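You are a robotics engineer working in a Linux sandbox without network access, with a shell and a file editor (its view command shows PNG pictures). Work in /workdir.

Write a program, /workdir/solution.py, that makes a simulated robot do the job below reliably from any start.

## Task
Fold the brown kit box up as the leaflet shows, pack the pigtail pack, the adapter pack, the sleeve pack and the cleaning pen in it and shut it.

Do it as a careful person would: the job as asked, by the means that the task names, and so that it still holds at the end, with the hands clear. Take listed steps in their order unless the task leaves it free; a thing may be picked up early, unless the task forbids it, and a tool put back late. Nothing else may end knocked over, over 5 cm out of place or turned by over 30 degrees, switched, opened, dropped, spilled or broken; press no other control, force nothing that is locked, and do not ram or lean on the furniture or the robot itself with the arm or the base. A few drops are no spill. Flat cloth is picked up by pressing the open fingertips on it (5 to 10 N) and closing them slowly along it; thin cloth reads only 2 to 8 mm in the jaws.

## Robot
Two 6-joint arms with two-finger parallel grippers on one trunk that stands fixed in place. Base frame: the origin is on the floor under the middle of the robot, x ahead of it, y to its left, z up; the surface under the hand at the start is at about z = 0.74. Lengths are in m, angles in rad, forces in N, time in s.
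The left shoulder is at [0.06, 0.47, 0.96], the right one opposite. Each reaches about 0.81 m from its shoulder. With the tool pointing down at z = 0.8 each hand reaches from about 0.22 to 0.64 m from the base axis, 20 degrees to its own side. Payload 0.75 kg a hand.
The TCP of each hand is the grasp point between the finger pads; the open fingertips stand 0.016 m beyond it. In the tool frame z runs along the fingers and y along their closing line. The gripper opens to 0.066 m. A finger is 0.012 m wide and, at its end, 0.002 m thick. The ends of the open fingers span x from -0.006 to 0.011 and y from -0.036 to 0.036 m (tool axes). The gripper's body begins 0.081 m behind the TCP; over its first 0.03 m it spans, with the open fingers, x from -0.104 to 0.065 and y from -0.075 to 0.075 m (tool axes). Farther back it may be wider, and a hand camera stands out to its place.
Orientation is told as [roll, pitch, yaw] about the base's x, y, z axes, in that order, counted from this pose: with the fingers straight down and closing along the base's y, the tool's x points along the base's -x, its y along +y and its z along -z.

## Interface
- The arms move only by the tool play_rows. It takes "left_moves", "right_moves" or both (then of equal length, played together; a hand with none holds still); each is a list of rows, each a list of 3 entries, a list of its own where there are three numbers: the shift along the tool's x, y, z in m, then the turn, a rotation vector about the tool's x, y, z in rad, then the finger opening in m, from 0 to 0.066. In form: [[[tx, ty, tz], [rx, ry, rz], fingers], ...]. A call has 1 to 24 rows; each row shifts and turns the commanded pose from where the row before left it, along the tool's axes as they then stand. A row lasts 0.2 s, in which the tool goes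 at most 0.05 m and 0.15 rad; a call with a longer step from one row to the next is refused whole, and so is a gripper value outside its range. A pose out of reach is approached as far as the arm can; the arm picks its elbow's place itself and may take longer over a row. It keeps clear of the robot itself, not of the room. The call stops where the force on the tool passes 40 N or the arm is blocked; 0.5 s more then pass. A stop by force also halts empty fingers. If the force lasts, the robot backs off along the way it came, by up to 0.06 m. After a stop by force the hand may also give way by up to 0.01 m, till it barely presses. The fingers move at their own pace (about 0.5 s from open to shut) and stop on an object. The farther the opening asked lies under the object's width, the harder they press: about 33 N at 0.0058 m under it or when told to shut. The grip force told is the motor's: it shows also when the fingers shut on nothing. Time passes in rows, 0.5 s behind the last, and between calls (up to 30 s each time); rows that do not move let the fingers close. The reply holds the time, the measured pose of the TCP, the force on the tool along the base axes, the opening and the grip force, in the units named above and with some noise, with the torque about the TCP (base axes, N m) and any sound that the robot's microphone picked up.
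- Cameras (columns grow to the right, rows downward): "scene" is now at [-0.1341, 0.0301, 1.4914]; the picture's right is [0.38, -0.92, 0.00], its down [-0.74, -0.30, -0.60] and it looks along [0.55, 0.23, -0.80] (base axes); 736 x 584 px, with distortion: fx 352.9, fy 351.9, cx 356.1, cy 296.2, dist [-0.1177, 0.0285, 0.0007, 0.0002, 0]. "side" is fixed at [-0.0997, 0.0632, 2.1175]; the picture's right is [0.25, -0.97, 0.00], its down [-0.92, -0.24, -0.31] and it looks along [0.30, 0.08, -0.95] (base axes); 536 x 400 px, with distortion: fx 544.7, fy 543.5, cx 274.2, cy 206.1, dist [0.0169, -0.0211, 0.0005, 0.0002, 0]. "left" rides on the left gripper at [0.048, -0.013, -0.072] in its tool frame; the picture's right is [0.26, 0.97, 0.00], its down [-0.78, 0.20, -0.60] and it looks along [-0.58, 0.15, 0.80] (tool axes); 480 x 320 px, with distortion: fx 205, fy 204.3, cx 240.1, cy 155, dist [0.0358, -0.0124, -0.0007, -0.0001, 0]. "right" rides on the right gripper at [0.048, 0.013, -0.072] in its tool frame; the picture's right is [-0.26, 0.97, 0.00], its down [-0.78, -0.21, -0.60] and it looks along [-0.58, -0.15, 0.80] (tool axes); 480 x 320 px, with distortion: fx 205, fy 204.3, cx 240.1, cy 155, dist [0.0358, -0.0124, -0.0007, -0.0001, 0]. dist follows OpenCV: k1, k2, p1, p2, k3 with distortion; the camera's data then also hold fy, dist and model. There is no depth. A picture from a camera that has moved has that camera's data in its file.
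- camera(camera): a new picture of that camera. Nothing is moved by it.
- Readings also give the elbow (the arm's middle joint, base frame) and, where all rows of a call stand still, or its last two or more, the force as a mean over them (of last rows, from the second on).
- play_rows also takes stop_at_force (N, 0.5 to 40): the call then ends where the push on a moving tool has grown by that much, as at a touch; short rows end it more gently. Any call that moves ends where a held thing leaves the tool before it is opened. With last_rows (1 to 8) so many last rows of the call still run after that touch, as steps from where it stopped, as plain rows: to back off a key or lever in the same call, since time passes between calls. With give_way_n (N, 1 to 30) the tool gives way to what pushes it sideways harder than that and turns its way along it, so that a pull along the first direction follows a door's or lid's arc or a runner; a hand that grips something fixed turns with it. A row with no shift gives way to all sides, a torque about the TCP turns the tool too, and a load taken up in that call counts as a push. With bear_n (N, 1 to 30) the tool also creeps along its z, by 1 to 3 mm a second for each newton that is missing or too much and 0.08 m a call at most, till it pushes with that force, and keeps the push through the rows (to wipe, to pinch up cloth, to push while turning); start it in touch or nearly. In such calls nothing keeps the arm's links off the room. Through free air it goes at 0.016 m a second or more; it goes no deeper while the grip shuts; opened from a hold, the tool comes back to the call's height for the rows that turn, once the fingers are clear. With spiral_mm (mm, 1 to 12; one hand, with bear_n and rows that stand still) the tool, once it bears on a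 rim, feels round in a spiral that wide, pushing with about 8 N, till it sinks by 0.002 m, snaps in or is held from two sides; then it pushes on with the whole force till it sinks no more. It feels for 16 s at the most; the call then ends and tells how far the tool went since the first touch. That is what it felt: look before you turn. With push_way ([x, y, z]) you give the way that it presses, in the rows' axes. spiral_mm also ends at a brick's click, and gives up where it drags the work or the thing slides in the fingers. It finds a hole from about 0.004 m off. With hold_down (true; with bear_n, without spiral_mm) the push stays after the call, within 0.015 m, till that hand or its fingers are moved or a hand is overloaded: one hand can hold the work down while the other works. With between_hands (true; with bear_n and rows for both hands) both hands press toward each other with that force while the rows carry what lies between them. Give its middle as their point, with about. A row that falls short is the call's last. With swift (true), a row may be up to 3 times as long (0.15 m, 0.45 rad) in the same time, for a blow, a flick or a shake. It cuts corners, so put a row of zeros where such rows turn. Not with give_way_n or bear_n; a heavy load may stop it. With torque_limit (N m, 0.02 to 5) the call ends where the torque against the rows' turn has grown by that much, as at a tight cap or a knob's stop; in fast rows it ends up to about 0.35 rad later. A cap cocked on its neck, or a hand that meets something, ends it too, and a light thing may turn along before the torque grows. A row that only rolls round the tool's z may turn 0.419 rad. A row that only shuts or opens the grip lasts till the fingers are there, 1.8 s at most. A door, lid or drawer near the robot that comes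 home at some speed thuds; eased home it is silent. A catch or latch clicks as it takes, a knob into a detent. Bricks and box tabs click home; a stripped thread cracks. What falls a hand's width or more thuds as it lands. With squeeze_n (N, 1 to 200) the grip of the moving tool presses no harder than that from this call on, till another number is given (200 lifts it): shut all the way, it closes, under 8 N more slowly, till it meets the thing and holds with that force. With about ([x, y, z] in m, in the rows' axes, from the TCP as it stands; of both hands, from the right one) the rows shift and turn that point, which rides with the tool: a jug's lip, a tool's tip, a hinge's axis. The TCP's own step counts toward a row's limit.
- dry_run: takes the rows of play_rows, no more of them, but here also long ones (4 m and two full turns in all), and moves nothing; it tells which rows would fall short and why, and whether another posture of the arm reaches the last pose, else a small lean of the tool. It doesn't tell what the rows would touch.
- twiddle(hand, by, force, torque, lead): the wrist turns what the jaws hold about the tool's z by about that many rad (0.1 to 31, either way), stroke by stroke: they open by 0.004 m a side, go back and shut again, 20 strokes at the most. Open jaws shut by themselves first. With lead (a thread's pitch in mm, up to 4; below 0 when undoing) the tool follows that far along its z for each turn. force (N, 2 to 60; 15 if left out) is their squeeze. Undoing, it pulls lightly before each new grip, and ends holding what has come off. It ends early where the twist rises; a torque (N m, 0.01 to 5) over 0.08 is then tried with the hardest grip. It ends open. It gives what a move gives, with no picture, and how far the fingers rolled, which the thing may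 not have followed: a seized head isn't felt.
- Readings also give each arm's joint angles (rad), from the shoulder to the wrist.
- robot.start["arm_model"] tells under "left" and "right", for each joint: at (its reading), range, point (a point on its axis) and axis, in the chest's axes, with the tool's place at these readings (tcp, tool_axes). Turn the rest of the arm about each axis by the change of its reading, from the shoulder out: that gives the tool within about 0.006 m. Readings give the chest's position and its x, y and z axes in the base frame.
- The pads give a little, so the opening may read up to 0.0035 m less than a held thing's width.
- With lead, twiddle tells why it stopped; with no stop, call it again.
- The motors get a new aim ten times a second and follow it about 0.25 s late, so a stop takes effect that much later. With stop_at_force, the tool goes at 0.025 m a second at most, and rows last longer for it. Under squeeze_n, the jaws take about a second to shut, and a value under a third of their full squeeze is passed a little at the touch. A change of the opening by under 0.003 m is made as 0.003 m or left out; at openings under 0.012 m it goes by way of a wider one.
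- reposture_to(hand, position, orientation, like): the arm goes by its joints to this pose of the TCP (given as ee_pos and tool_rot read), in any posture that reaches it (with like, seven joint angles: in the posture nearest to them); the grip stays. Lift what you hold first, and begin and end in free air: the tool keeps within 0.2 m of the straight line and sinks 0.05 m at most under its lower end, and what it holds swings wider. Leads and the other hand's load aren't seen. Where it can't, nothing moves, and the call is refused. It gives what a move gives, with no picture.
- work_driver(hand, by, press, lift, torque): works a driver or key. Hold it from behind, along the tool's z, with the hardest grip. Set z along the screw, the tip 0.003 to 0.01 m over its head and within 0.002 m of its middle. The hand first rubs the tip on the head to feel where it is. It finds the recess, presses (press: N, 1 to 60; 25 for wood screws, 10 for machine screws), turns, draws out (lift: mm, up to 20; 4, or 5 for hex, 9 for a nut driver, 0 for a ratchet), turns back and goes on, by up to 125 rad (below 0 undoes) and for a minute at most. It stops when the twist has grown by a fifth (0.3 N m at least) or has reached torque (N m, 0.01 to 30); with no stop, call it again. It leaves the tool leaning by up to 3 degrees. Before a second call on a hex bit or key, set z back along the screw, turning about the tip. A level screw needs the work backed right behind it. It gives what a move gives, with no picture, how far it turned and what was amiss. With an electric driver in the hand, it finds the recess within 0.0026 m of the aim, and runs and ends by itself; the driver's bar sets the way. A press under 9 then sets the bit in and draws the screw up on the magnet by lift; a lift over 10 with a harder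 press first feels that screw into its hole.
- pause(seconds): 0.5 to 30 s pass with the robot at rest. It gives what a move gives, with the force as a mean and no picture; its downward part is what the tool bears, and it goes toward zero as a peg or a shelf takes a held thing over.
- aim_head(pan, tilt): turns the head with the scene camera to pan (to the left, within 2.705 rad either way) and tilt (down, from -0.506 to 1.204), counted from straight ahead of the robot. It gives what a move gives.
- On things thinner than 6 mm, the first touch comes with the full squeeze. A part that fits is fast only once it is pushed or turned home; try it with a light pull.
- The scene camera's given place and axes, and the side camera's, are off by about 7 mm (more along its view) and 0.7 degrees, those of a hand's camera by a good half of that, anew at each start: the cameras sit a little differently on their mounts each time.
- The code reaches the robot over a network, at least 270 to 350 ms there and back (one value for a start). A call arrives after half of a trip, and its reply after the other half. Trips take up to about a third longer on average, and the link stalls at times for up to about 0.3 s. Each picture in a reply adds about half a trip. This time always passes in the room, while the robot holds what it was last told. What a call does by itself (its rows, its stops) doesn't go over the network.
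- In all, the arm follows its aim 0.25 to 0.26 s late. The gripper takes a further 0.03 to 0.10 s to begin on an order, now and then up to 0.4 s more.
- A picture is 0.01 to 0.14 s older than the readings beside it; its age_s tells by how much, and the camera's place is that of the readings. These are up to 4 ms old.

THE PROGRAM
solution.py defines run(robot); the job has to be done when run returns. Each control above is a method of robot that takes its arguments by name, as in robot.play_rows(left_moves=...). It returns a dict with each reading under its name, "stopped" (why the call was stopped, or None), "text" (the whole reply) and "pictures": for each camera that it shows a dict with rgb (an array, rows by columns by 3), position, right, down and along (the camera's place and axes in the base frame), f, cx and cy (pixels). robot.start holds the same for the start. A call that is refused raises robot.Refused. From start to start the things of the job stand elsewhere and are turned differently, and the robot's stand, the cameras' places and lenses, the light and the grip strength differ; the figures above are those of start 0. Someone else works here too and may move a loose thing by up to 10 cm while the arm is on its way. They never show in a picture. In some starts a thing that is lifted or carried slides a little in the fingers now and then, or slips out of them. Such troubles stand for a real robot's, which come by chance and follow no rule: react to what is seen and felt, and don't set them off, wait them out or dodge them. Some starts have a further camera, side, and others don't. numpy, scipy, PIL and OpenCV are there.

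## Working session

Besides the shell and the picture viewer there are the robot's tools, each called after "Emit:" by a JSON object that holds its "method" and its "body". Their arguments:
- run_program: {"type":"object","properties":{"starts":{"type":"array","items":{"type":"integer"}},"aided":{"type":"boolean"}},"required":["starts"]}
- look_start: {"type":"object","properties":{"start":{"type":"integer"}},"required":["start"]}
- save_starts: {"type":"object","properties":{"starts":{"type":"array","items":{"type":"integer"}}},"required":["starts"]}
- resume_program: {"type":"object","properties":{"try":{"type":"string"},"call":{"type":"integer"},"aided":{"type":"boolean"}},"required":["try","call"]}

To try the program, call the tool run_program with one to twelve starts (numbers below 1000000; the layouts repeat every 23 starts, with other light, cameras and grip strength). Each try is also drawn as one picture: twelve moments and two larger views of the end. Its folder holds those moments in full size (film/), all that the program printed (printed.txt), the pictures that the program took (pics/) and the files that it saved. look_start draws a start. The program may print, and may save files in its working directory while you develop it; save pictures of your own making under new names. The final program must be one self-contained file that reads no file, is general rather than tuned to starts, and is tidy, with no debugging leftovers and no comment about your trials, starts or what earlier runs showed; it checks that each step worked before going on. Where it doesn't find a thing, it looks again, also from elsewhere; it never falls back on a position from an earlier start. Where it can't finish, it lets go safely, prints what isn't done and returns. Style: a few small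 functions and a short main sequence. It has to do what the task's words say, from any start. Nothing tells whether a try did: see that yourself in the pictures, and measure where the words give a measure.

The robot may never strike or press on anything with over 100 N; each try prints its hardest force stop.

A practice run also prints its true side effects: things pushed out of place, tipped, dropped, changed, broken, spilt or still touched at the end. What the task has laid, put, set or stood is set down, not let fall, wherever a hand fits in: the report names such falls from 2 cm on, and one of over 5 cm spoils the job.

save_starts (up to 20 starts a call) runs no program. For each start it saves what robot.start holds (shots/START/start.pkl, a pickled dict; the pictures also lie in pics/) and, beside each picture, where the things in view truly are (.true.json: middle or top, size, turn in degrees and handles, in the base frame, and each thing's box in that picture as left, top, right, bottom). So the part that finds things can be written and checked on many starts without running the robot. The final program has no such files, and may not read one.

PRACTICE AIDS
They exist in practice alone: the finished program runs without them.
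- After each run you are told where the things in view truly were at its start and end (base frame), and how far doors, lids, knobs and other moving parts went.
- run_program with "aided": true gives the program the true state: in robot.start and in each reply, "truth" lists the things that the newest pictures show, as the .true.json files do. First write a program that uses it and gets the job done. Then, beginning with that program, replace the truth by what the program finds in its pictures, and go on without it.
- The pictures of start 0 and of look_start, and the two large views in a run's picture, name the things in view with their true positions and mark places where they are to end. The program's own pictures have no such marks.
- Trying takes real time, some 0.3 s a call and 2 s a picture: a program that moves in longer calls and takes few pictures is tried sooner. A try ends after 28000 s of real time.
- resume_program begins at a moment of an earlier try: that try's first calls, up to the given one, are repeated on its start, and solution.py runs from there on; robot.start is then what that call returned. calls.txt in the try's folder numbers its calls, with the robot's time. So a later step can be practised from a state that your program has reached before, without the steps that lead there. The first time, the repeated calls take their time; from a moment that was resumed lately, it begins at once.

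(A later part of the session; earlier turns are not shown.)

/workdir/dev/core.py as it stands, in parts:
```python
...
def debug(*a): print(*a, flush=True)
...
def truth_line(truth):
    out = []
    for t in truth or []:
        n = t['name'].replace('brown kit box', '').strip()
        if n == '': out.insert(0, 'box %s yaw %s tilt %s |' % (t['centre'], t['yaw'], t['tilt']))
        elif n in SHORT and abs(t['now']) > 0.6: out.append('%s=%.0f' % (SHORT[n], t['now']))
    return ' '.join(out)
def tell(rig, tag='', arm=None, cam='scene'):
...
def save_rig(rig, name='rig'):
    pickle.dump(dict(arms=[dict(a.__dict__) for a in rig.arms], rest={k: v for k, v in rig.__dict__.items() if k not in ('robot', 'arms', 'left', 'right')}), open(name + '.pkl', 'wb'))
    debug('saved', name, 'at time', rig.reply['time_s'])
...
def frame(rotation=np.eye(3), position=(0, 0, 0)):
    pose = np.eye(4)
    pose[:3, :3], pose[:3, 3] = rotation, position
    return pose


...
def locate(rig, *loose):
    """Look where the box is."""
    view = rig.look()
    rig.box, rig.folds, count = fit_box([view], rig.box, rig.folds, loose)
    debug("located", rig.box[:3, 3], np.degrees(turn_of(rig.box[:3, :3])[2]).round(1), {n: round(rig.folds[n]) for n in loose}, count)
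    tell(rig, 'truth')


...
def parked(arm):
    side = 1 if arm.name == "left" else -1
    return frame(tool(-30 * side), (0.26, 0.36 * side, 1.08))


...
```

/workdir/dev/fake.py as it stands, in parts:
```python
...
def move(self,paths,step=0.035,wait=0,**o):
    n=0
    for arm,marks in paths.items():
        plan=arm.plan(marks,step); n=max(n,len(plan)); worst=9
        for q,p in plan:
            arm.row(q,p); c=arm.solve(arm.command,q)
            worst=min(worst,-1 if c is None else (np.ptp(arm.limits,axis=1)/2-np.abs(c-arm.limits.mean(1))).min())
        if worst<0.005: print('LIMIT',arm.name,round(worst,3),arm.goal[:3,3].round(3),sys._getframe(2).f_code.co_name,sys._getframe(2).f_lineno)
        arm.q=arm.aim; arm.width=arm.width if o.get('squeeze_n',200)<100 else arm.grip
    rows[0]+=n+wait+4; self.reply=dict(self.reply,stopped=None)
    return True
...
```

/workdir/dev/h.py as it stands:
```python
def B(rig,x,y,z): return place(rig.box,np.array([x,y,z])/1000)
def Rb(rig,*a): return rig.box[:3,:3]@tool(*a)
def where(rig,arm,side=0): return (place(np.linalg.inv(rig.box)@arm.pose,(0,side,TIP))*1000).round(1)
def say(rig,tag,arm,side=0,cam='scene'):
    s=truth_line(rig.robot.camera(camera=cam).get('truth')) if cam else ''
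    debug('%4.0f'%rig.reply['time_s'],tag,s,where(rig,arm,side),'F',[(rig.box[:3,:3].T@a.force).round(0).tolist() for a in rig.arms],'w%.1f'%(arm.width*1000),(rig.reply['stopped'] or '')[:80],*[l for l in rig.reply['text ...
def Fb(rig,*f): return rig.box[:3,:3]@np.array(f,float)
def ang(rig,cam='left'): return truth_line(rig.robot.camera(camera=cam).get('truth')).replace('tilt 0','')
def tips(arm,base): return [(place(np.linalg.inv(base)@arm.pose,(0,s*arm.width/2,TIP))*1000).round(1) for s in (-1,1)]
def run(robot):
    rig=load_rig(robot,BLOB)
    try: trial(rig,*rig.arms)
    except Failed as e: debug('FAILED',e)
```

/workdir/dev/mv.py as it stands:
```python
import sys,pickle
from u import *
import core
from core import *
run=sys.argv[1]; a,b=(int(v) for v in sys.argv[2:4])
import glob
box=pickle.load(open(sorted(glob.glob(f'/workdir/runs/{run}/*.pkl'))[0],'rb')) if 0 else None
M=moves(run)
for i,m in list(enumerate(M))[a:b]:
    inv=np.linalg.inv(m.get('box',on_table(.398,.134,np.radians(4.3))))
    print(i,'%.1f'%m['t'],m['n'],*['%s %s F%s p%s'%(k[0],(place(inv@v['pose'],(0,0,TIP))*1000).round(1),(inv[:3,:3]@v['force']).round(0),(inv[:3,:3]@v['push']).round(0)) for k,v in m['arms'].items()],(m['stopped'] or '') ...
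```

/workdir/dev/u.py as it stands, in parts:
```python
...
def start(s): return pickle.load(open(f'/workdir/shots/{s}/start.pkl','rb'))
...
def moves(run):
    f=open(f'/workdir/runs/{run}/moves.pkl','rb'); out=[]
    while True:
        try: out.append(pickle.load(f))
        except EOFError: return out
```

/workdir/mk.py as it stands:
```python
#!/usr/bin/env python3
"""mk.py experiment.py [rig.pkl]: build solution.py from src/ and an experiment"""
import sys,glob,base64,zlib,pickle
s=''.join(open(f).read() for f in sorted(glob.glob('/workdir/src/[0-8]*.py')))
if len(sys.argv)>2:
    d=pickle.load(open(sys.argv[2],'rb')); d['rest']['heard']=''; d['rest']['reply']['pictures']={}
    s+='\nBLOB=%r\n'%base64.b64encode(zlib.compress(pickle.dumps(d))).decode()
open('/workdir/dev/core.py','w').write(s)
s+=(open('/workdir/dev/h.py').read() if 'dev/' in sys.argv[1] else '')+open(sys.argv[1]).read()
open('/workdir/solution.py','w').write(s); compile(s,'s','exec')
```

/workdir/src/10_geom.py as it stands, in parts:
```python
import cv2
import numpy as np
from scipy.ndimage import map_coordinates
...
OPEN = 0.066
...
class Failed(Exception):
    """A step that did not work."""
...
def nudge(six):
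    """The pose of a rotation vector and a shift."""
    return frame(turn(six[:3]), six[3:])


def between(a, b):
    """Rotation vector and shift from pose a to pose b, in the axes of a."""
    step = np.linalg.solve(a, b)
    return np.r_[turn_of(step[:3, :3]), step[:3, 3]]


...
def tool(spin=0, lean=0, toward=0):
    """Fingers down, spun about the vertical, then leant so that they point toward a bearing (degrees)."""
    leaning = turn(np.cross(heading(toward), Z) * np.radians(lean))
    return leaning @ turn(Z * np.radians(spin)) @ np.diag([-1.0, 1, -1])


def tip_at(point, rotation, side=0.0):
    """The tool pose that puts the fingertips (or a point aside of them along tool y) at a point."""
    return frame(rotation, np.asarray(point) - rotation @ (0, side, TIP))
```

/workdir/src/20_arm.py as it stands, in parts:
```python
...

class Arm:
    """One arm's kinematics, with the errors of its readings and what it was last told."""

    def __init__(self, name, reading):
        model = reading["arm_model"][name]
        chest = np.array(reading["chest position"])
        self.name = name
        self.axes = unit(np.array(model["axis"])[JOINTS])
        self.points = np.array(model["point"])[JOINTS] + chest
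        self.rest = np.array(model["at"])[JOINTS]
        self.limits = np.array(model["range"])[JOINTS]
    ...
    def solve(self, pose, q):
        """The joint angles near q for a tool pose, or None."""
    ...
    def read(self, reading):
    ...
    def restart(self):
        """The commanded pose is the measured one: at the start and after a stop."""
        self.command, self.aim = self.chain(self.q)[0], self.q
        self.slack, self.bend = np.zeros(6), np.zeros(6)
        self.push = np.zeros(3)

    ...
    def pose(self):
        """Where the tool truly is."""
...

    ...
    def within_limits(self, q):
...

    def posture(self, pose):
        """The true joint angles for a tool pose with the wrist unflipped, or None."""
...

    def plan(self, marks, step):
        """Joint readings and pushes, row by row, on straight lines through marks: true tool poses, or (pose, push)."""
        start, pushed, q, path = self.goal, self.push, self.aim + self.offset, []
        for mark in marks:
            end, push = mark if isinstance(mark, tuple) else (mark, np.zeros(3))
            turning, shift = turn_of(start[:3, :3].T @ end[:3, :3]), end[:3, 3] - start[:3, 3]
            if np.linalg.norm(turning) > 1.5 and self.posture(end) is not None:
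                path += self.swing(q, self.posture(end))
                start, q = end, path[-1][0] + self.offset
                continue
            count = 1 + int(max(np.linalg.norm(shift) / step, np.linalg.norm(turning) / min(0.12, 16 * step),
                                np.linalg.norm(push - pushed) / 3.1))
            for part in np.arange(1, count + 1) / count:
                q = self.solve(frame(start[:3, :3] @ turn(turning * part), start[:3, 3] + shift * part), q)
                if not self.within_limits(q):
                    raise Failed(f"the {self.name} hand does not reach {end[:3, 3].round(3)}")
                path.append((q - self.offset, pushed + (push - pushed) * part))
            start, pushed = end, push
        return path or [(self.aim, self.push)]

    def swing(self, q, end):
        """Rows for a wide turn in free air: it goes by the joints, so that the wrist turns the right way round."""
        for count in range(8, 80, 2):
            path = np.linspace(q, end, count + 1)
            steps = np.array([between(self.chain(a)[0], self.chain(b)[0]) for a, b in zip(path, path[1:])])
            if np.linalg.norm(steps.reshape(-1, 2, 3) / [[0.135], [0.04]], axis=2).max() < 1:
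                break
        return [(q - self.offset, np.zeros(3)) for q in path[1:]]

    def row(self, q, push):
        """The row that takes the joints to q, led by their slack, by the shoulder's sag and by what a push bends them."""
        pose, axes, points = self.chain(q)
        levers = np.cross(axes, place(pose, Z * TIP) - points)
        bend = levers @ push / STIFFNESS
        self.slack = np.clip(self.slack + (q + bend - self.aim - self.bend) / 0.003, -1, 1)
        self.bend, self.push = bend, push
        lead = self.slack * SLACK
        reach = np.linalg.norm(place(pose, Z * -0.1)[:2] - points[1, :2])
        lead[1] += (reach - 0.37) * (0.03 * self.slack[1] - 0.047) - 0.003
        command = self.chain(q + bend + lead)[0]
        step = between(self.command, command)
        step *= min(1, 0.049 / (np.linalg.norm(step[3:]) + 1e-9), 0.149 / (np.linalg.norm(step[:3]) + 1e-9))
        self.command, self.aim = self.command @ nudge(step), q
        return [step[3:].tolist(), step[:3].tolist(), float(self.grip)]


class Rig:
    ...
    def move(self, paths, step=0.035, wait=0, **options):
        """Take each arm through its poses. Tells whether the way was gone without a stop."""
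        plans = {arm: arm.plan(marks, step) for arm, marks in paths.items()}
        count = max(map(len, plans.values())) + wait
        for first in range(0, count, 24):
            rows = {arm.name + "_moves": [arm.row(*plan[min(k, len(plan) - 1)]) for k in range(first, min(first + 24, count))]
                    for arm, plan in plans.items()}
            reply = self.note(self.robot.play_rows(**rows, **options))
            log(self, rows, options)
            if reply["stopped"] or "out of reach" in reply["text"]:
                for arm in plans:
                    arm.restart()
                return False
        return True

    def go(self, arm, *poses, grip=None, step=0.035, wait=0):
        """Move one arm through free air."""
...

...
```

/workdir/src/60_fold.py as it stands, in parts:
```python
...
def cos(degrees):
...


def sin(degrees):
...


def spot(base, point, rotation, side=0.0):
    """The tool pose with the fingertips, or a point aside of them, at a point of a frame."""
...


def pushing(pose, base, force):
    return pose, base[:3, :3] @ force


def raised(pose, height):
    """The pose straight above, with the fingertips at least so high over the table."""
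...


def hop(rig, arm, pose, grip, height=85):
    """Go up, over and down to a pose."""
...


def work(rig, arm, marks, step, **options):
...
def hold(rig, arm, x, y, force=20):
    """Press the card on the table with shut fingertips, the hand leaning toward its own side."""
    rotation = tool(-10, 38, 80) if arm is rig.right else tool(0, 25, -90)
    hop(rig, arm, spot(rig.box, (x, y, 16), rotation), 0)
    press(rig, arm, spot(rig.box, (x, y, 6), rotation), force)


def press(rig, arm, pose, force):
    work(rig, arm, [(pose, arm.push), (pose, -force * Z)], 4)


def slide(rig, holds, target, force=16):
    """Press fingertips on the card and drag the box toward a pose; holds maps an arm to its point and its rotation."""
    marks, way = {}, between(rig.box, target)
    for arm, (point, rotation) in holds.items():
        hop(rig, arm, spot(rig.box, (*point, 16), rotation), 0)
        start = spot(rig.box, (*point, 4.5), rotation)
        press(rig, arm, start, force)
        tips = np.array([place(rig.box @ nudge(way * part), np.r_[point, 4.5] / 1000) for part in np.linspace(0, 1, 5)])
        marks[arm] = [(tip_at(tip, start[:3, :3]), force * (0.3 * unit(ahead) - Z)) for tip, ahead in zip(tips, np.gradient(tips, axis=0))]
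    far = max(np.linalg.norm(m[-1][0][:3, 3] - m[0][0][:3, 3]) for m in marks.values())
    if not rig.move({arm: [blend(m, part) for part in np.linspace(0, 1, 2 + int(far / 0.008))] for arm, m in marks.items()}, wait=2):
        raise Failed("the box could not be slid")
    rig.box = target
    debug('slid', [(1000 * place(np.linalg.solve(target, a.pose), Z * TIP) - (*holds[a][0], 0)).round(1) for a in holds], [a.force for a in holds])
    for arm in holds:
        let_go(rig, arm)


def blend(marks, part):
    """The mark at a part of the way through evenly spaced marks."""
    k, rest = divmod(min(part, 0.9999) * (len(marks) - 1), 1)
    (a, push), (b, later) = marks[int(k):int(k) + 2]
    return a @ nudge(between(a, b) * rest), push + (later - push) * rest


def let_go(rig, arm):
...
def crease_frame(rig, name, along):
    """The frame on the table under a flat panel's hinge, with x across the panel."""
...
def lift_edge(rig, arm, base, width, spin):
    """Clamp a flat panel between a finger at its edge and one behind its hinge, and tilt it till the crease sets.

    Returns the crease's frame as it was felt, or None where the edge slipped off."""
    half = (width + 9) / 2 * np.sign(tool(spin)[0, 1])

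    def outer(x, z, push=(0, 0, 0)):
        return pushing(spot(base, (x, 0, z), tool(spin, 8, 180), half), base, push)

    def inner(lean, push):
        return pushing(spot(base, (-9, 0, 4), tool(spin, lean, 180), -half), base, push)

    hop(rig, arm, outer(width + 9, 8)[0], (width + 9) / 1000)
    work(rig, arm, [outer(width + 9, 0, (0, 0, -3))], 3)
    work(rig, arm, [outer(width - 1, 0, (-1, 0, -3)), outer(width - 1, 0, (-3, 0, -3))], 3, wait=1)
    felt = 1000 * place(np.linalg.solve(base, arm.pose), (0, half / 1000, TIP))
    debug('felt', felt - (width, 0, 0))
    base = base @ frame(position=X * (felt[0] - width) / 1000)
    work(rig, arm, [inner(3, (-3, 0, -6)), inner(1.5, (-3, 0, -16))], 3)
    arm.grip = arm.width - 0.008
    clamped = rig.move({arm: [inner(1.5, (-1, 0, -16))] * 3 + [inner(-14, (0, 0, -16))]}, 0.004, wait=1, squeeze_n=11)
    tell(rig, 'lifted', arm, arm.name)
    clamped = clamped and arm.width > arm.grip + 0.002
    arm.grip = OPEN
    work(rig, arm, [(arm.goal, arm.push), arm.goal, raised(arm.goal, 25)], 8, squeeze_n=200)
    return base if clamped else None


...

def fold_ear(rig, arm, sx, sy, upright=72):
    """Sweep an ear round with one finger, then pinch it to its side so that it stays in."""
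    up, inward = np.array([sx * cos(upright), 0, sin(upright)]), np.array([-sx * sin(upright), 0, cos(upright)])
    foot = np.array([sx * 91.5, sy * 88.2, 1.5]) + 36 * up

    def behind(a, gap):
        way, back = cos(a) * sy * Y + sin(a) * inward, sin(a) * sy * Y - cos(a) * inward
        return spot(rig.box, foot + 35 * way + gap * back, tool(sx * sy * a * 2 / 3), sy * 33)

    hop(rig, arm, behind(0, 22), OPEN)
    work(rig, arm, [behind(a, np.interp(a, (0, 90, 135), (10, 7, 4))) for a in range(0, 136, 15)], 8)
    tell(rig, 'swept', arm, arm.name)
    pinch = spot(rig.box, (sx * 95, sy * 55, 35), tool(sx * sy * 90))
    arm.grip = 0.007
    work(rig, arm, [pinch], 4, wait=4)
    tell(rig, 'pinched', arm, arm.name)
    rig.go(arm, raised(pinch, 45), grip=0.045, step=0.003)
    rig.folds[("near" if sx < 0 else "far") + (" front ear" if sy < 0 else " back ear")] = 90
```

View /workdir/dev/a.png

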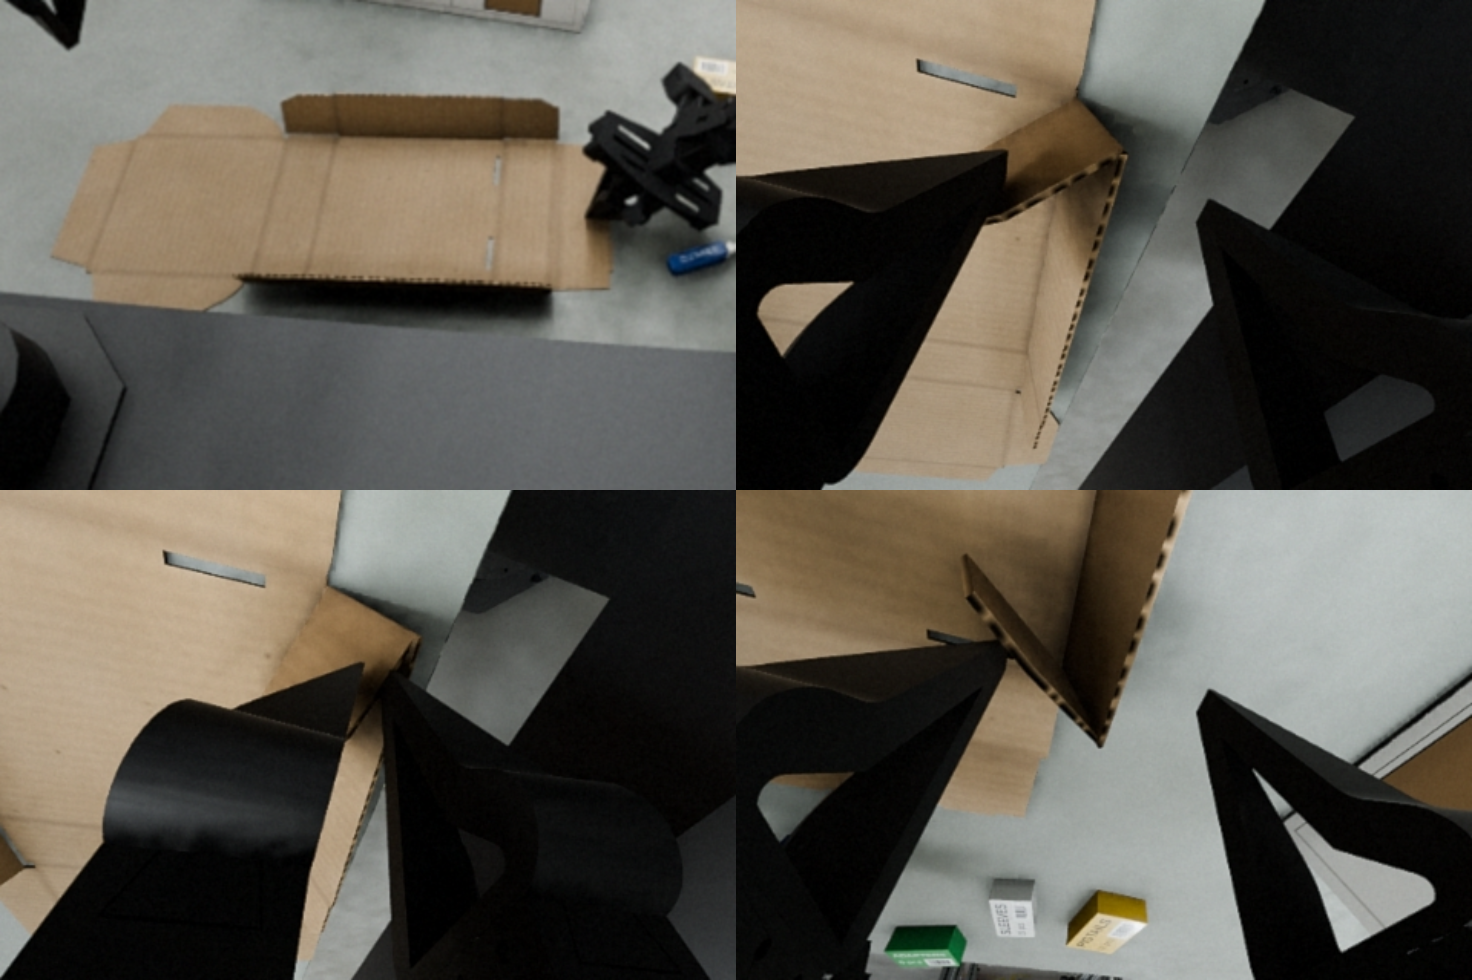

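```bash
cd /workdir && cp runs/033_start7/sides.pkl dev/sides7.pkl && python3 - <<'E'
s=open('src/20_arm.py').read()
a=s.index('    def plan('); b=s.index('    def swing(')
s=s[:a]+'''    def plan(self, marks, step):
        """Joint readings, pushes and openings, row by row, on straight lines through marks."""
        last, q, path = Mark(self.goal, self.push, self.grip), self.aim + self.offset, []
        for mark in marks:
            mark = mark if isinstance(mark, Mark) else Mark(mark)
            mark = mark._replace(grip=last.grip if mark.grip is None else mark.grip)
            turning, shift = np.linalg.norm(between(last.pose, mark.pose).reshape(2, 3), axis=1)
            if turning > 1.5 and self.posture(mark.pose) is not None:
                path += [(joints, mark.push, mark.grip) for joints in self.swing(q, self.posture(mark.pose))]
                last, q = mark, path[-1][0] + self.offset
                continue
            count = 1 + int(max(shift / step, turning / min(0.12, 16 * step), np.linalg.norm(mark.push - last.push) / 3.1))
            for part in np.arange(1, count + 1) / count:
                now = last.toward(mark, part)
                q = self.solve(now.pose, q)
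                if not self.within_limits(q):
                    raise Failed(f"the {self.name} hand does not reach {mark.pose[:3, 3].round(3)}")
                path.append((q - self.offset, now.push, now.grip))
            last = mark
        return path or [(self.aim, self.push, self.grip)]

'''+s[b:]
s=s.replace("        return [(q - self.offset, np.zeros(3)) for q in path[1:]]","        return path[1:] - self.offset")
s=s.replace("    def row(self, q, push):","    def row(self, q, push, grip):").replace("self.bend, self.push = bend, push","self.bend, self.push, self.grip = bend, push, grip")
s=s.replace('''

class Arm:''','''

class Mark(NamedTuple):
    """A true tool pose, the force that the fingertips are to put on things there, and the opening."""
    pose: np.ndarray
    push: np.ndarray = np.zeros(3)
    grip: float = None

    def toward(self, other, part):
        step = between(self.pose, other.pose)
        grip = None if other.grip is None else self.grip + (other.grip - self.grip) * part
        return Mark(self.pose @ nudge(step * part), self.push + (other.push - self.push) * part, grip)


class Arm:''')
open('src/20_arm.py','w').write(s)
s=open('src/10_geom.py').read()
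s=s.replace("import cv2\n","from typing import NamedTuple\n\nimport cv2\n")
open('src/10_geom.py','w').write(s)
s=open('src/60_fold.py').read()
s=s.replace('''def pushing(pose, base, force):
    return pose, base[:3, :3] @ force''','''def pushing(pose, base, force, grip=None):
    return Mark(pose, base[:3, :3] @ force, grip)''')
s=s.replace("[(pose, arm.push), (pose, -force * Z)]","[Mark(pose, arm.push), Mark(pose, -force * Z)]")
s=s.replace("[(tip_at(tip, start[:3, :3]), force","[Mark(tip_at(tip, start[:3, :3]), force")
s=s.replace("[(arm.goal, arm.push), arm.goal,","[Mark(arm.goal, arm.push), arm.goal,")
s=s.replace('''    (a, push), (b, later) = marks[int(k):int(k) + 2]
    return a @ nudge(between(a, b) * rest), push + (later - push) * rest''','''    return marks[int(k)].toward(marks[int(k) + 1], rest)''')
a=s.index('def fold_ear(')
s=s[:a]+'''def fold_ear(rig, arm, sx, sy):
    """Sweep an ear round with one finger, then squeeze it toward its side so that it stays in."""
    def behind(a, upright, gap, grip):
        up, inward = np.array([sx * cos(upright), 0, sin(upright)]), np.array([-sx * sin(upright), 0, cos(upright)])
        way, back = cos(a) * sy * Y + sin(a) * inward, sin(a) * sy * Y - cos(a) * inward
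        point = np.array([sx * 91.5, sy * 88.2, 1.5]) + 26 * up + 35 * way + gap * back
        return Mark(spot(rig.box, point, tool(sx * sy * min(a * 2 / 3, 90)), sy * grip / 2), grip=grip / 1000)

    hop(rig, arm, behind(0, 72, 27, 66).pose, OPEN)
    stages = np.array([(0, 72, 16, 66), (90, 72, 9, 62), (135, 78, 4, 40), (150, 86, 3, 26), (168, 90, 2, 13)])
    rig.move({arm: [behind(a, *(np.interp(a, stages[:, 0], s) for s in stages.T[1:])) for a in np.linspace(0, 168, 15)]}, 0.009, wait=1)
    tell(rig, 'pinched', arm, arm.name)
    work(rig, arm, [behind(140, 80, 5, 42), raised(behind(140, 80, 5, 42).pose, 70)], 8)
    tell(rig, 'left', arm, arm.name)
    rig.folds[("near" if sx < 0 else "far") + (" front ear" if sy < 0 else " back ear")] = 90
'''
open('src/60_fold.py','w').write(s)
s=open('dev/fake.py').read()
s=s.replace("for q,p in plan:","for q,p,g in plan:").replace("arm.row(q,p)","arm.row(q,p,g)")
open('dev/fake.py','w').write(s)
E
cat > dev/e15.py <<'E'
def aside(rig,arm): rig.go(arm,raised(arm.goal,85),parked(arm))
def trial(rig,L,R):
    for sy in (-1,1):
        for sx in (-1,1):
            fold_ear(rig,L,sx,sy)
    aside(rig,L); let_go(rig,R); aside(rig,R); locate(rig,'near side','far side')
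    save_rig(rig,'ears')
E
./mk.py dev/e15.py dev/sides7.pkl && dev/fake.py
```

```text
ok, about 63 s
```

Emit:
{"method": "resume_program", "body": {"try": "033_start7", "call": 108, "aided": true}}

```text
start 7: the program ran to its end; ended at 302 s after 33 calls; force stops 0; side effects: none; picture: runs/034_start7/film.png
truly, at the start (base frame, m): brown kit box middle [0.398, 0.134, 0.741], turned 4.0 degrees; pigtail pack middle [0.546, -0.128, 0.75], turned 83.0 degrees; brown kit box inside top [0.398, 0.136, 0.743], turned 4.0 degrees; adapter pack middle [0.391, -0.226, 0.751], turned 18.0 degrees; sleeve pack middle [0.463, -0.126, 0.749], turned 102.0 degrees; cleaning pen middle [0.318, -0.105, 0.749], turned -67.0 degrees; brown kit box left side middle [0.28, 0.125, 0.741], turned to 0.0 degrees (shut 90.0, open 0.0); brown kit box inner wall middle [0.411, -0.043, 0.741], turned to -0.0 degrees (shut 90.0, open 0.0); brown kit box left back ear middle [0.271, 0.242, 0.741], turned to 0.0 degrees (shut 90.0, open 0.0); brown kit box back wall middle [0.389, 0.252, 0.741], turned to -0.0 degrees (shut 90.0, open 0.0); brown kit box left front ear middle [0.289, 0.008, 0.741], turned to -0.0 degrees (shut 90.0, open 0.0); brown kit box wall top middle [0.409, -0.013, 0.741], turned to -0.0 degrees (shut 90.0, open 0.0); brown kit box front wall middle [0.407, 0.016, 0.741], turned to -0.0 degrees (shut 90.0, open 0.0); brown kit box right side middle [0.515, 0.143, 0.741], turned to 0.0 degrees (shut 90.0, open 0.0); brown kit box right back ear middle [0.506, 0.261, 0.741], turned to 0.0 degrees (shut 90.0, open 0.0); brown kit box left lid wing middle [0.272, 0.36, 0.741], turned to 0.0 degrees (shut 90.0, open 0.0)
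truly, at the end (base frame, m): brown kit box middle [0.354, 0.193, 0.742], turned 3.0 degrees; pigtail pack middle [0.546, -0.128, 0.75], turned 83.0 degrees; brown kit box inside top [0.354, 0.195, 0.743], turned 3.0 degrees; adapter pack middle [0.391, -0.226, 0.751], turned 18.0 degrees; sleeve pack middle [0.463, -0.126, 0.749], turned 102.0 degrees; cleaning pen middle [0.318, -0.105, 0.749], turned -67.0 degrees; brown kit box left back ear middle [0.275, 0.278, 0.777], turned to 88.5 degrees (shut 90.0, open 0.0); brown kit box left lid wing middle [0.234, 0.422, 0.742], turned to 0.0 degrees (shut 90.0, open 0.0); brown kit box lid middle [0.342, 0.424, 0.741], turned to 0.1 degrees (shut 90.0, open 0.0); brown kit box back wall middle [0.348, 0.311, 0.742], turned to -0.1 degrees (shut 90.0, open 0.0); brown kit box right back ear middle [0.425, 0.283, 0.778], turned to 94.4 degrees (shut 90.0, open 0.0); brown kit box left side middle [0.252, 0.188, 0.766], turned to 67.7 degrees (shut 90.0, open 0.0); brown kit box lid flap middle [0.337, 0.532, 0.742], turned to 0.0 degrees (shut 90.0, open 0.0); brown kit box right lid wing middle [0.45, 0.433, 0.742], turned to 0.0 degrees (shut 90.0, open 0.0); brown kit box left front ear middle [0.284, 0.1, 0.777], turned to 88.1 degrees (shut 90.0, open 0.0); brown kit box right side middle [0.456, 0.198, 0.766], turned to 65.4 degrees (shut 90.0, open 0.0)
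truly, parts that move: brown kit box left side turns from 90 (shut) to 0 (open) degrees: 0 at the start, 0 to 131.7 on the way, 67.7 at the end; brown kit box inner wall turns from 90 (shut) to 0 (open) degrees: -0 at the start, -0 to 0.6 on the way, 0 at the end; brown kit box left back ear turns from 90 (shut) to 0 (open) degrees: 0 at the start, 0 to 168 on the way, 88.5 at the end; brown kit box back wall turns from 90 (shut) to 0 (open) degrees: -0 at the start, -0.2 to 0.1 on the way, -0.1 at the end; brown kit box left front ear turns from 90 (shut) to 0 (open) degrees: -0 at the start, -0 to 167.3 on the way, 88.1 at the end; brown kit box wall top turns from 90 (shut) to 0 (open) degrees: -0 at the start, -0.1 to 0.2 on the way, -0 at the end; brown kit box front wall turns from 90 (shut) to 0 (open) degrees: -0 at the start, -1.1 to -0 on the way, 0 at the end; brown kit box right side turns from 90 (shut) to 0 (open) degrees: 0 at the start, 0 to 131.9 on the way, 65.4 at the end
  240 pinched box [0.354, 0.194, 0.742] yaw 3.0 tilt 0 | LFe=163 Ls=83 Rs=70  tip [-91.7 -55.9  28.7] goal [-88.8 -54.4  27.5] F [-0. -4. -4.] w 11.2 
  243 left box [0.354, 0.194, 0.742] yaw 3.0 tilt 0 | LFe=88 Ls=67 Rs=70  tip [-93.1 -65.2  69.9] goal [-91.1 -64.6  70. ] F [ 0. -2. -4.] w 41.6 
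  256 pinched box [0.354, 0.194, 0.742] yaw 3.0 tilt 0 | RFe=167 Rs=87 LFe=88 Ls=67  tip [ 87.3 -56.6  29.1] goal [ 88.8 -54.4  27.5] F [ 8. -9. -4.] w 12.7 
  258 left box [0.354, 0.194, 0.742] yaw 3.0 tilt 0 | RFe=89 FW=-1 Rs=67 LFe=88 Ls=67  tip [ 89.3 -66.8  71.5] goal [ 91.1 -64.6  70. ] F [ 2. -1. -4.] w 41.9 
  271 pinched box [0.354, 0.194, 0.742] yaw 3.0 tilt 0 | LBe=164 Ls=87 LFe=88 RFe=89 Rs=67  tip [-89.3  55.5  27.8] goal [-88.8  54.4  27.5] F [-3.  6.  2.] w 11.2 
  274 left box [0.354, 0.194, 0.742] yaw 3.0 tilt 0 | LBe=89 Ls=68 LFe=88 RFe=89  tip [-92.   64.9  68.6] goal [-91.1  64.6  70. ] F [ 0. -1. -5.] w 41.6 
  287 pinched box [0.354, 0.193, 0.742] yaw 3.0 tilt 0 | RBe=169 Rs=82 RFe=89 LFe=88 LBe=88  tip [89.6 54.8 28. ] goal [89.6 54.8 28. ] F [-0.  0.  1.] w 12.5 stopped in row 4 (left hand): the held thing left the tool; the commanded pose is now the 
  290 left box [0.354, 0.193, 0.742] yaw 3.0 tilt 0 | RBe=94 Rs=65 LFe=88 RFe=89 LBe=88  tip [91.5 64.5 71.9] goal [91.1 64.6 70. ] F [ 1. -1. -6.] w 42.1 
located [0.3602 0.1921 0.74  ] 3.2 {'near side': 69, 'far side': 72} 285
  301 truth box [0.354, 0.193, 0.742] yaw 3.0 tilt 0 | LBe=88 RBe=94 Ls=68 LFe=88 Rs=65 
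saved ears at time 300.9
```

```bash
cd /workdir && cp runs/034_start7/ears.pkl dev/ears7.pkl && tail -5 runs/034_start7/calls.txt && ls runs/034_start7/film
```

```text
137 294.7 s play_rows
138 297.0 s play_rows
139 300.9 s play_rows
140 301.2 s camera
141 301.9 s camera
00_90s.png
01_101s.png
02_114s.png
03_129s.png
04_147s.png
05_168s.png
06_203s.png
07_226s.png
08_254s.png
09_285s.png
10_301s.png
11_302s.png
```

View /workdir/runs/034_start7/film.png

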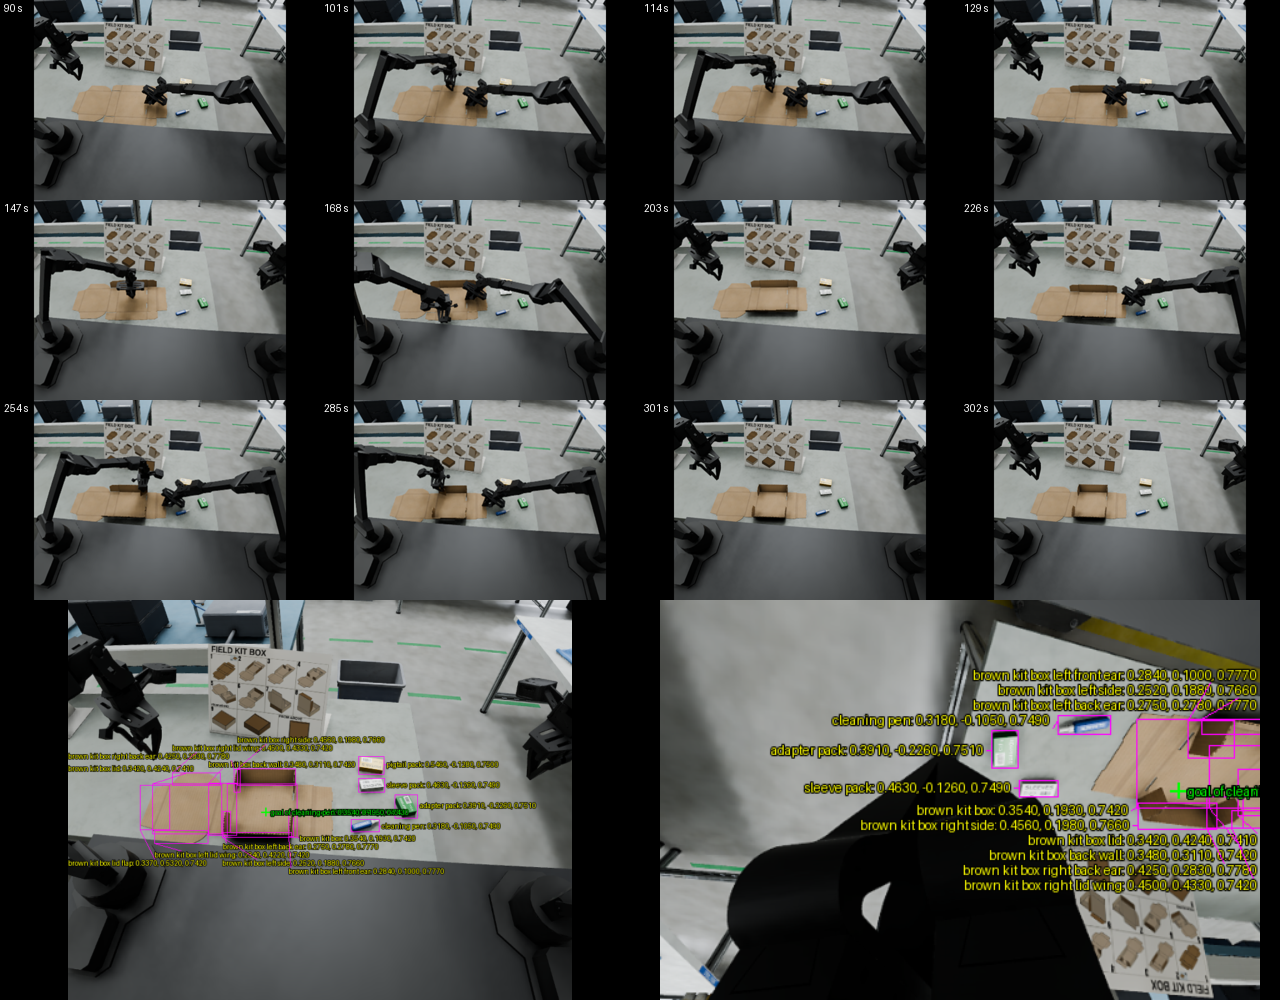

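```bash
cd /workdir && cat >> dev/h.py <<'E'
def aside(rig,arm): rig.go(arm,raised(arm.goal,85),parked(arm))
def snap(rig,tag,arm,base=None,cams=('scene',)):
    T={}
    for c in cams+(arm.name,):
        for t in rig.robot.camera(camera=c).get('truth') or []: T[t['name']]=t
    base=rig.box if base is None else base
    s=' '.join(w for w in truth_line(list(T.values())).replace('tilt 0 ','').split(' ') if w.split('=')[0] not in globals().get('MUTE',()))
    debug('%4.0f'%rig.reply['time_s'],tag,s,*tips(arm,base),'F',(base[:3,:3].T@arm.force).round(0),'w%.1f'%(arm.width*1000),(rig.reply['stopped'] or '')[:80],*[l for l in rig.reply['text'].split('\n') if 'sound' in l or 'heard' in l or 'reach' in l])
E
python3 - <<'E'
s=open('/workdir/src/60_fold.py').read()
s=s.replace("tool(0, 25, -90)","tool(0, 20, -90)")
open('/workdir/src/60_fold.py','w').write(s)
E
cat > dev/e16.py <<'E'
MUTE=('LBe','RBe')
def trial(rig,L,R):
    hold(rig,L,0,35,20); locate(rig)
    base=lift_edge(rig,R,crease_frame(rig,'inner wall',0),50,90)
    snap(rig,'set',R)
    if base is None: return
    base=base@frame(position=X*-.0599)
    def mark(x,z,lean,push=(0,0,0)):
        rotation=tool(90,lean,180)
        return pushing(spot(base,(x,0,z),rotation,33*np.sign(rotation[0,1])),base,push)
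    def under(a):
        x,z=(53*f(a)+7*f(1.55*a)+50*f(2.1*a) for f in (cos,sin))
        return mark(x+1.5*sin(2.1*a)-1.4,max(z-9.5,-1),8+a/6,(-2,0,0))
    work(rig,R,[mark(117,25,8),mark(117,8,8),mark(117,0,8,(0,0,-1)),mark(108,0,8,(-2,0,-1))],7,wait=1)
    snap(rig,'at edge',R,base)
    for part in (np.linspace(2,12,4),np.linspace(16,28,4),np.linspace(32,42,4)):
        work(rig,R,[under(a) for a in part],8,wait=1); snap(rig,'a%d'%part[-1],R,base)
    work(rig,R,[mark(42,34,18,(-2,0,0))],8,wait=1); snap(rig,'low',R,base)
    work(rig,R,[mark(20,40,26,(-3,0,0))],8,wait=1); snap(rig,'mid',R,base)
    work(rig,R,[mark(0,42,33,(-4,0,0))],8,wait=1); snap(rig,'up',R,base)
    work(rig,R,[mark(-6,42,33,(-6,0,0))],8,wait=1); snap(rig,'over',R,base)
    work(rig,R,[mark(45,42,25),mark(70,60,15),mark(70,120,15)],12); snap(rig,'left',R,base)
    aside(rig,R)
    save_rig(rig,'raised')
E
./mk.py dev/e16.py dev/ears7.pkl && dev/fake.py
```

```text
ok, about 17 s
```

Emit:
{"method": "resume_program", "body": {"try": "034_start7", "call": 139, "aided": true}}

```text
start 7: the program ran to its end; ended at 318 s after 9 calls; force stops 0; side effects: kit box is still touched; picture: runs/035_start7/film.png
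truly, at the start (base frame, m): brown kit box middle [0.398, 0.134, 0.741], turned 4.0 degrees; pigtail pack middle [0.546, -0.128, 0.75], turned 83.0 degrees; brown kit box inside top [0.398, 0.136, 0.743], turned 4.0 degrees; adapter pack middle [0.391, -0.226, 0.751], turned 18.0 degrees; sleeve pack middle [0.463, -0.126, 0.749], turned 102.0 degrees; cleaning pen middle [0.318, -0.105, 0.749], turned -67.0 degrees; brown kit box left side middle [0.28, 0.125, 0.741], turned to 0.0 degrees (shut 90.0, open 0.0); brown kit box inner wall middle [0.411, -0.043, 0.741], turned to -0.0 degrees (shut 90.0, open 0.0); brown kit box left back ear middle [0.271, 0.242, 0.741], turned to 0.0 degrees (shut 90.0, open 0.0); brown kit box back wall middle [0.389, 0.252, 0.741], turned to -0.0 degrees (shut 90.0, open 0.0); brown kit box left front ear middle [0.289, 0.008, 0.741], turned to -0.0 degrees (shut 90.0, open 0.0); brown kit box wall top middle [0.409, -0.013, 0.741], turned to -0.0 degrees (shut 90.0, open 0.0); brown kit box front wall middle [0.407, 0.016, 0.741], turned to -0.0 degrees (shut 90.0, open 0.0); brown kit box right side middle [0.515, 0.143, 0.741], turned to 0.0 degrees (shut 90.0, open 0.0); brown kit box right back ear middle [0.506, 0.261, 0.741], turned to 0.0 degrees (shut 90.0, open 0.0); brown kit box left lid wing middle [0.272, 0.36, 0.741], turned to 0.0 degrees (shut 90.0, open 0.0)
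truly, at the end (base frame, m): brown kit box middle [0.354, 0.193, 0.741], turned 3.0 degrees; pigtail pack middle [0.546, -0.128, 0.75], turned 83.0 degrees; brown kit box inside top [0.354, 0.195, 0.743], turned 3.0 degrees; adapter pack middle [0.391, -0.226, 0.751], turned 18.0 degrees; sleeve pack middle [0.463, -0.126, 0.749], turned 102.0 degrees; cleaning pen middle [0.318, -0.105, 0.749], turned -67.0 degrees; brown kit box wall top middle [0.361, 0.045, 0.742], turned to -0.0 degrees (shut 90.0, open 0.0); brown kit box inner wall middle [0.363, 0.016, 0.742], turned to 0.0 degrees (shut 90.0, open 0.0); brown kit box front wall middle [0.36, 0.075, 0.742], turned to 0.0 degrees (shut 90.0, open 0.0); brown kit box back wall middle [0.348, 0.311, 0.742], turned to 0.0 degrees (shut 90.0, open 0.0); brown kit box left back ear middle [0.275, 0.278, 0.777], turned to 88.5 degrees (shut 90.0, open 0.0); brown kit box right back ear middle [0.425, 0.283, 0.778], turned to 94.3 degrees (shut 90.0, open 0.0); brown kit box right front ear middle [0.434, 0.108, 0.778], turned to 89.0 degrees (shut 90.0, open 0.0); brown kit box left front ear middle [0.284, 0.1, 0.777], turned to 88.1 degrees (shut 90.0, open 0.0); brown kit box left side middle [0.252, 0.188, 0.766], turned to 67.7 degrees (shut 90.0, open 0.0); brown kit box right side middle [0.456, 0.198, 0.766], turned to 65.4 degrees (shut 90.0, open 0.0)
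truly, parts that move: brown kit box left side turns from 90 (shut) to 0 (open) degrees: 0 at the start, 0 to 89.3 on the way, 67.7 at the end; brown kit box inner wall turns from 90 (shut) to 0 (open) degrees: -0 at the start, -0 to 0.6 on the way, 0 at the end; brown kit box left back ear turns from 90 (shut) to 0 (open) degrees: 0 at the start, 0 to 168 on the way, 88.5 at the end; brown kit box back wall turns from 90 (shut) to 0 (open) degrees: -0 at the start, -0.2 to 0.1 on the way, 0 at the end; brown kit box left front ear turns from 90 (shut) to 0 (open) degrees: -0 at the start, -0 to 167.3 on the way, 88.1 at the end; brown kit box wall top turns from 90 (shut) to 0 (open) degrees: -0 at the start, -0.1 to 0.2 on the way, -0 at the end; brown kit box front wall turns from 90 (shut) to 0 (open) degrees: -0 at the start, -1.1 to -0 on the way, 0 at the end; brown kit box right side turns from 90 (shut) to 0 (open) degrees: 0 at the start, 0 to 87 on the way, 65.4 at the end
located [0.3601 0.1922 0.74  ] 3.1 {} 254
  308 truth box [0.354, 0.193, 0.741] yaw 3.0 tilt 0 | LBe=88 RBe=94 Ls=68 Rs=65 LFe=88 RFe=89 
felt [-24.9469   1.4238  27.7288]
FAILED the right hand does not reach [0.368 0.045 0.76 ]
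```

```bash
cd /workdir/dev && python3 mv.py 035_start7 0 12 | cut -c1-220; python3 - <<'E'
from u import *
for m in moves('035_start7')[3:]:
    print(m['arms']['right']['q'], m['arms']['right']['aim'], [l for l in m['text'].split('\n') if not l.startswith(('time','left','right','chest','head'))])
E
```

```text
0 301.9 {'left_moves': 1} l [-93.4 173.7 321. ] F[ 2. -3.  1.] p[0. 0. 0.] r [-135.8 -550.3  329.8] F[ 1.  0. -4.] p[0. 0. 0.] 
1 305.2 {'left_moves': 12} l [-1.4 35.2 17.5] F[ 2. -1.  3.] p[0. 0. 0.] r [-135.7 -550.2  330.4] F[ 1.  0. -3.] p[0. 0. 0.] 
2 308.0 {'left_moves': 10} l [-3.  34.9  3.9] F[-0.  1. 24.] p[  0.   0. -20.] r [-135.6 -550.2  331. ] F[ 0.  1. -4.] p[0. 0. 0.] 
3 310.1 {'right_moves': 1} l [-3.  34.8  3.9] F[-0.  1. 24.] p[  0.   0. -20.] r [-135.  -550.7  331.2] F[ 0. -0. -2.] p[0. 0. 0.] 
4 314.1 {'right_moves': 16} l [-3.  34.8  3.9] F[-1.  1. 24.] p[  0.   0. -20.] r [   7.7 -169.1   38.4] F[ 0. -0.  2.] p[0. 0. 0.] 
5 315.5 {'right_moves': 3} l [-2.9 34.8  3.9] F[ 0.  0. 23.] p[  0.   0. -20.] r [   6.3 -171.1   25.9] F[-3. -3.  3.] p[ 0.  0. -3.] 
6 317.6 {'right_moves': 6} l [-2.9 34.8  3.9] F[-0. -0. 24.] p[  0.   0. -20.] r [   1.1 -147.5   33.4] F[-7. -9.  2.] p[-0.  3. -3.] 
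[ 0.4333 -0.4794  1.9301  0.09    1.6939 -0.1199] [ 0.4759 -0.4256  1.9166  0.0562  1.702  -0.0983] []
[0.9419 0.9028 1.0324 0.1535 1.0961 0.797 ] [0.9389 0.9324 1.063  0.1565 1.0889 0.7868] []
[0.9411 0.9224 1.0367 0.1558 1.0837 0.7983] [0.9389 0.9468 1.0633 0.1574 1.0742 0.7851] []
[0.9735 0.9554 0.9479 0.1499 1.1107 0.8205] [0.9499 0.9783 0.9995 0.1541 1.1054 0.8004] []
```

View /workdir/runs/035_start7/film/11_318s.png

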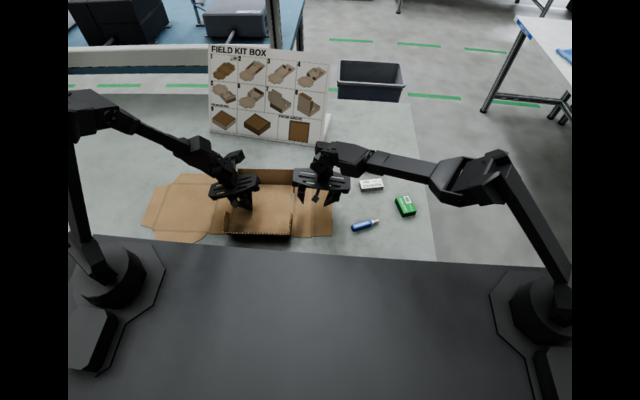

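```bash
cd /workdir && python3 - <<'E'
s=open('src/20_arm.py').read()
s=s.replace('''                for arm in plans:
                    arm.restart()
                return False''','''                holding = {arm: [Mark(arm.goal, arm.push)] for arm in self.arms if arm not in plans and arm.push.any()}
                for arm in self.arms if reply["stopped"] else plans:
                    arm.restart()
                if holding and reply["stopped"]:
                    self.move(holding, 0.004)
                    self.reply = reply
                return False''')
open('src/20_arm.py','w').write(s)
s=open('dev/e16.py').read()
s=s.replace("def trial(rig,L,R):\n","""def trial(rig,L,R):
    for sy in (-1,1):
        for sx in (-1,1):
            fold_ear(rig,L,sx,sy)
    aside(rig,L); let_go(rig,R); aside(rig,R); locate(rig,'near side','far side')
    save_rig(rig,'ears')
""")
open('dev/e17.py','w').write(s)
s=open('src/60_fold.py').read()
s=s.replace("    tell(rig, 'pinched', arm, arm.name)\n","")
open('src/60_fold.py','w').write(s)
E
./mk.py dev/e17.py dev/sides7.pkl && dev/fake.py
```

```text
ok, about 81 s
```

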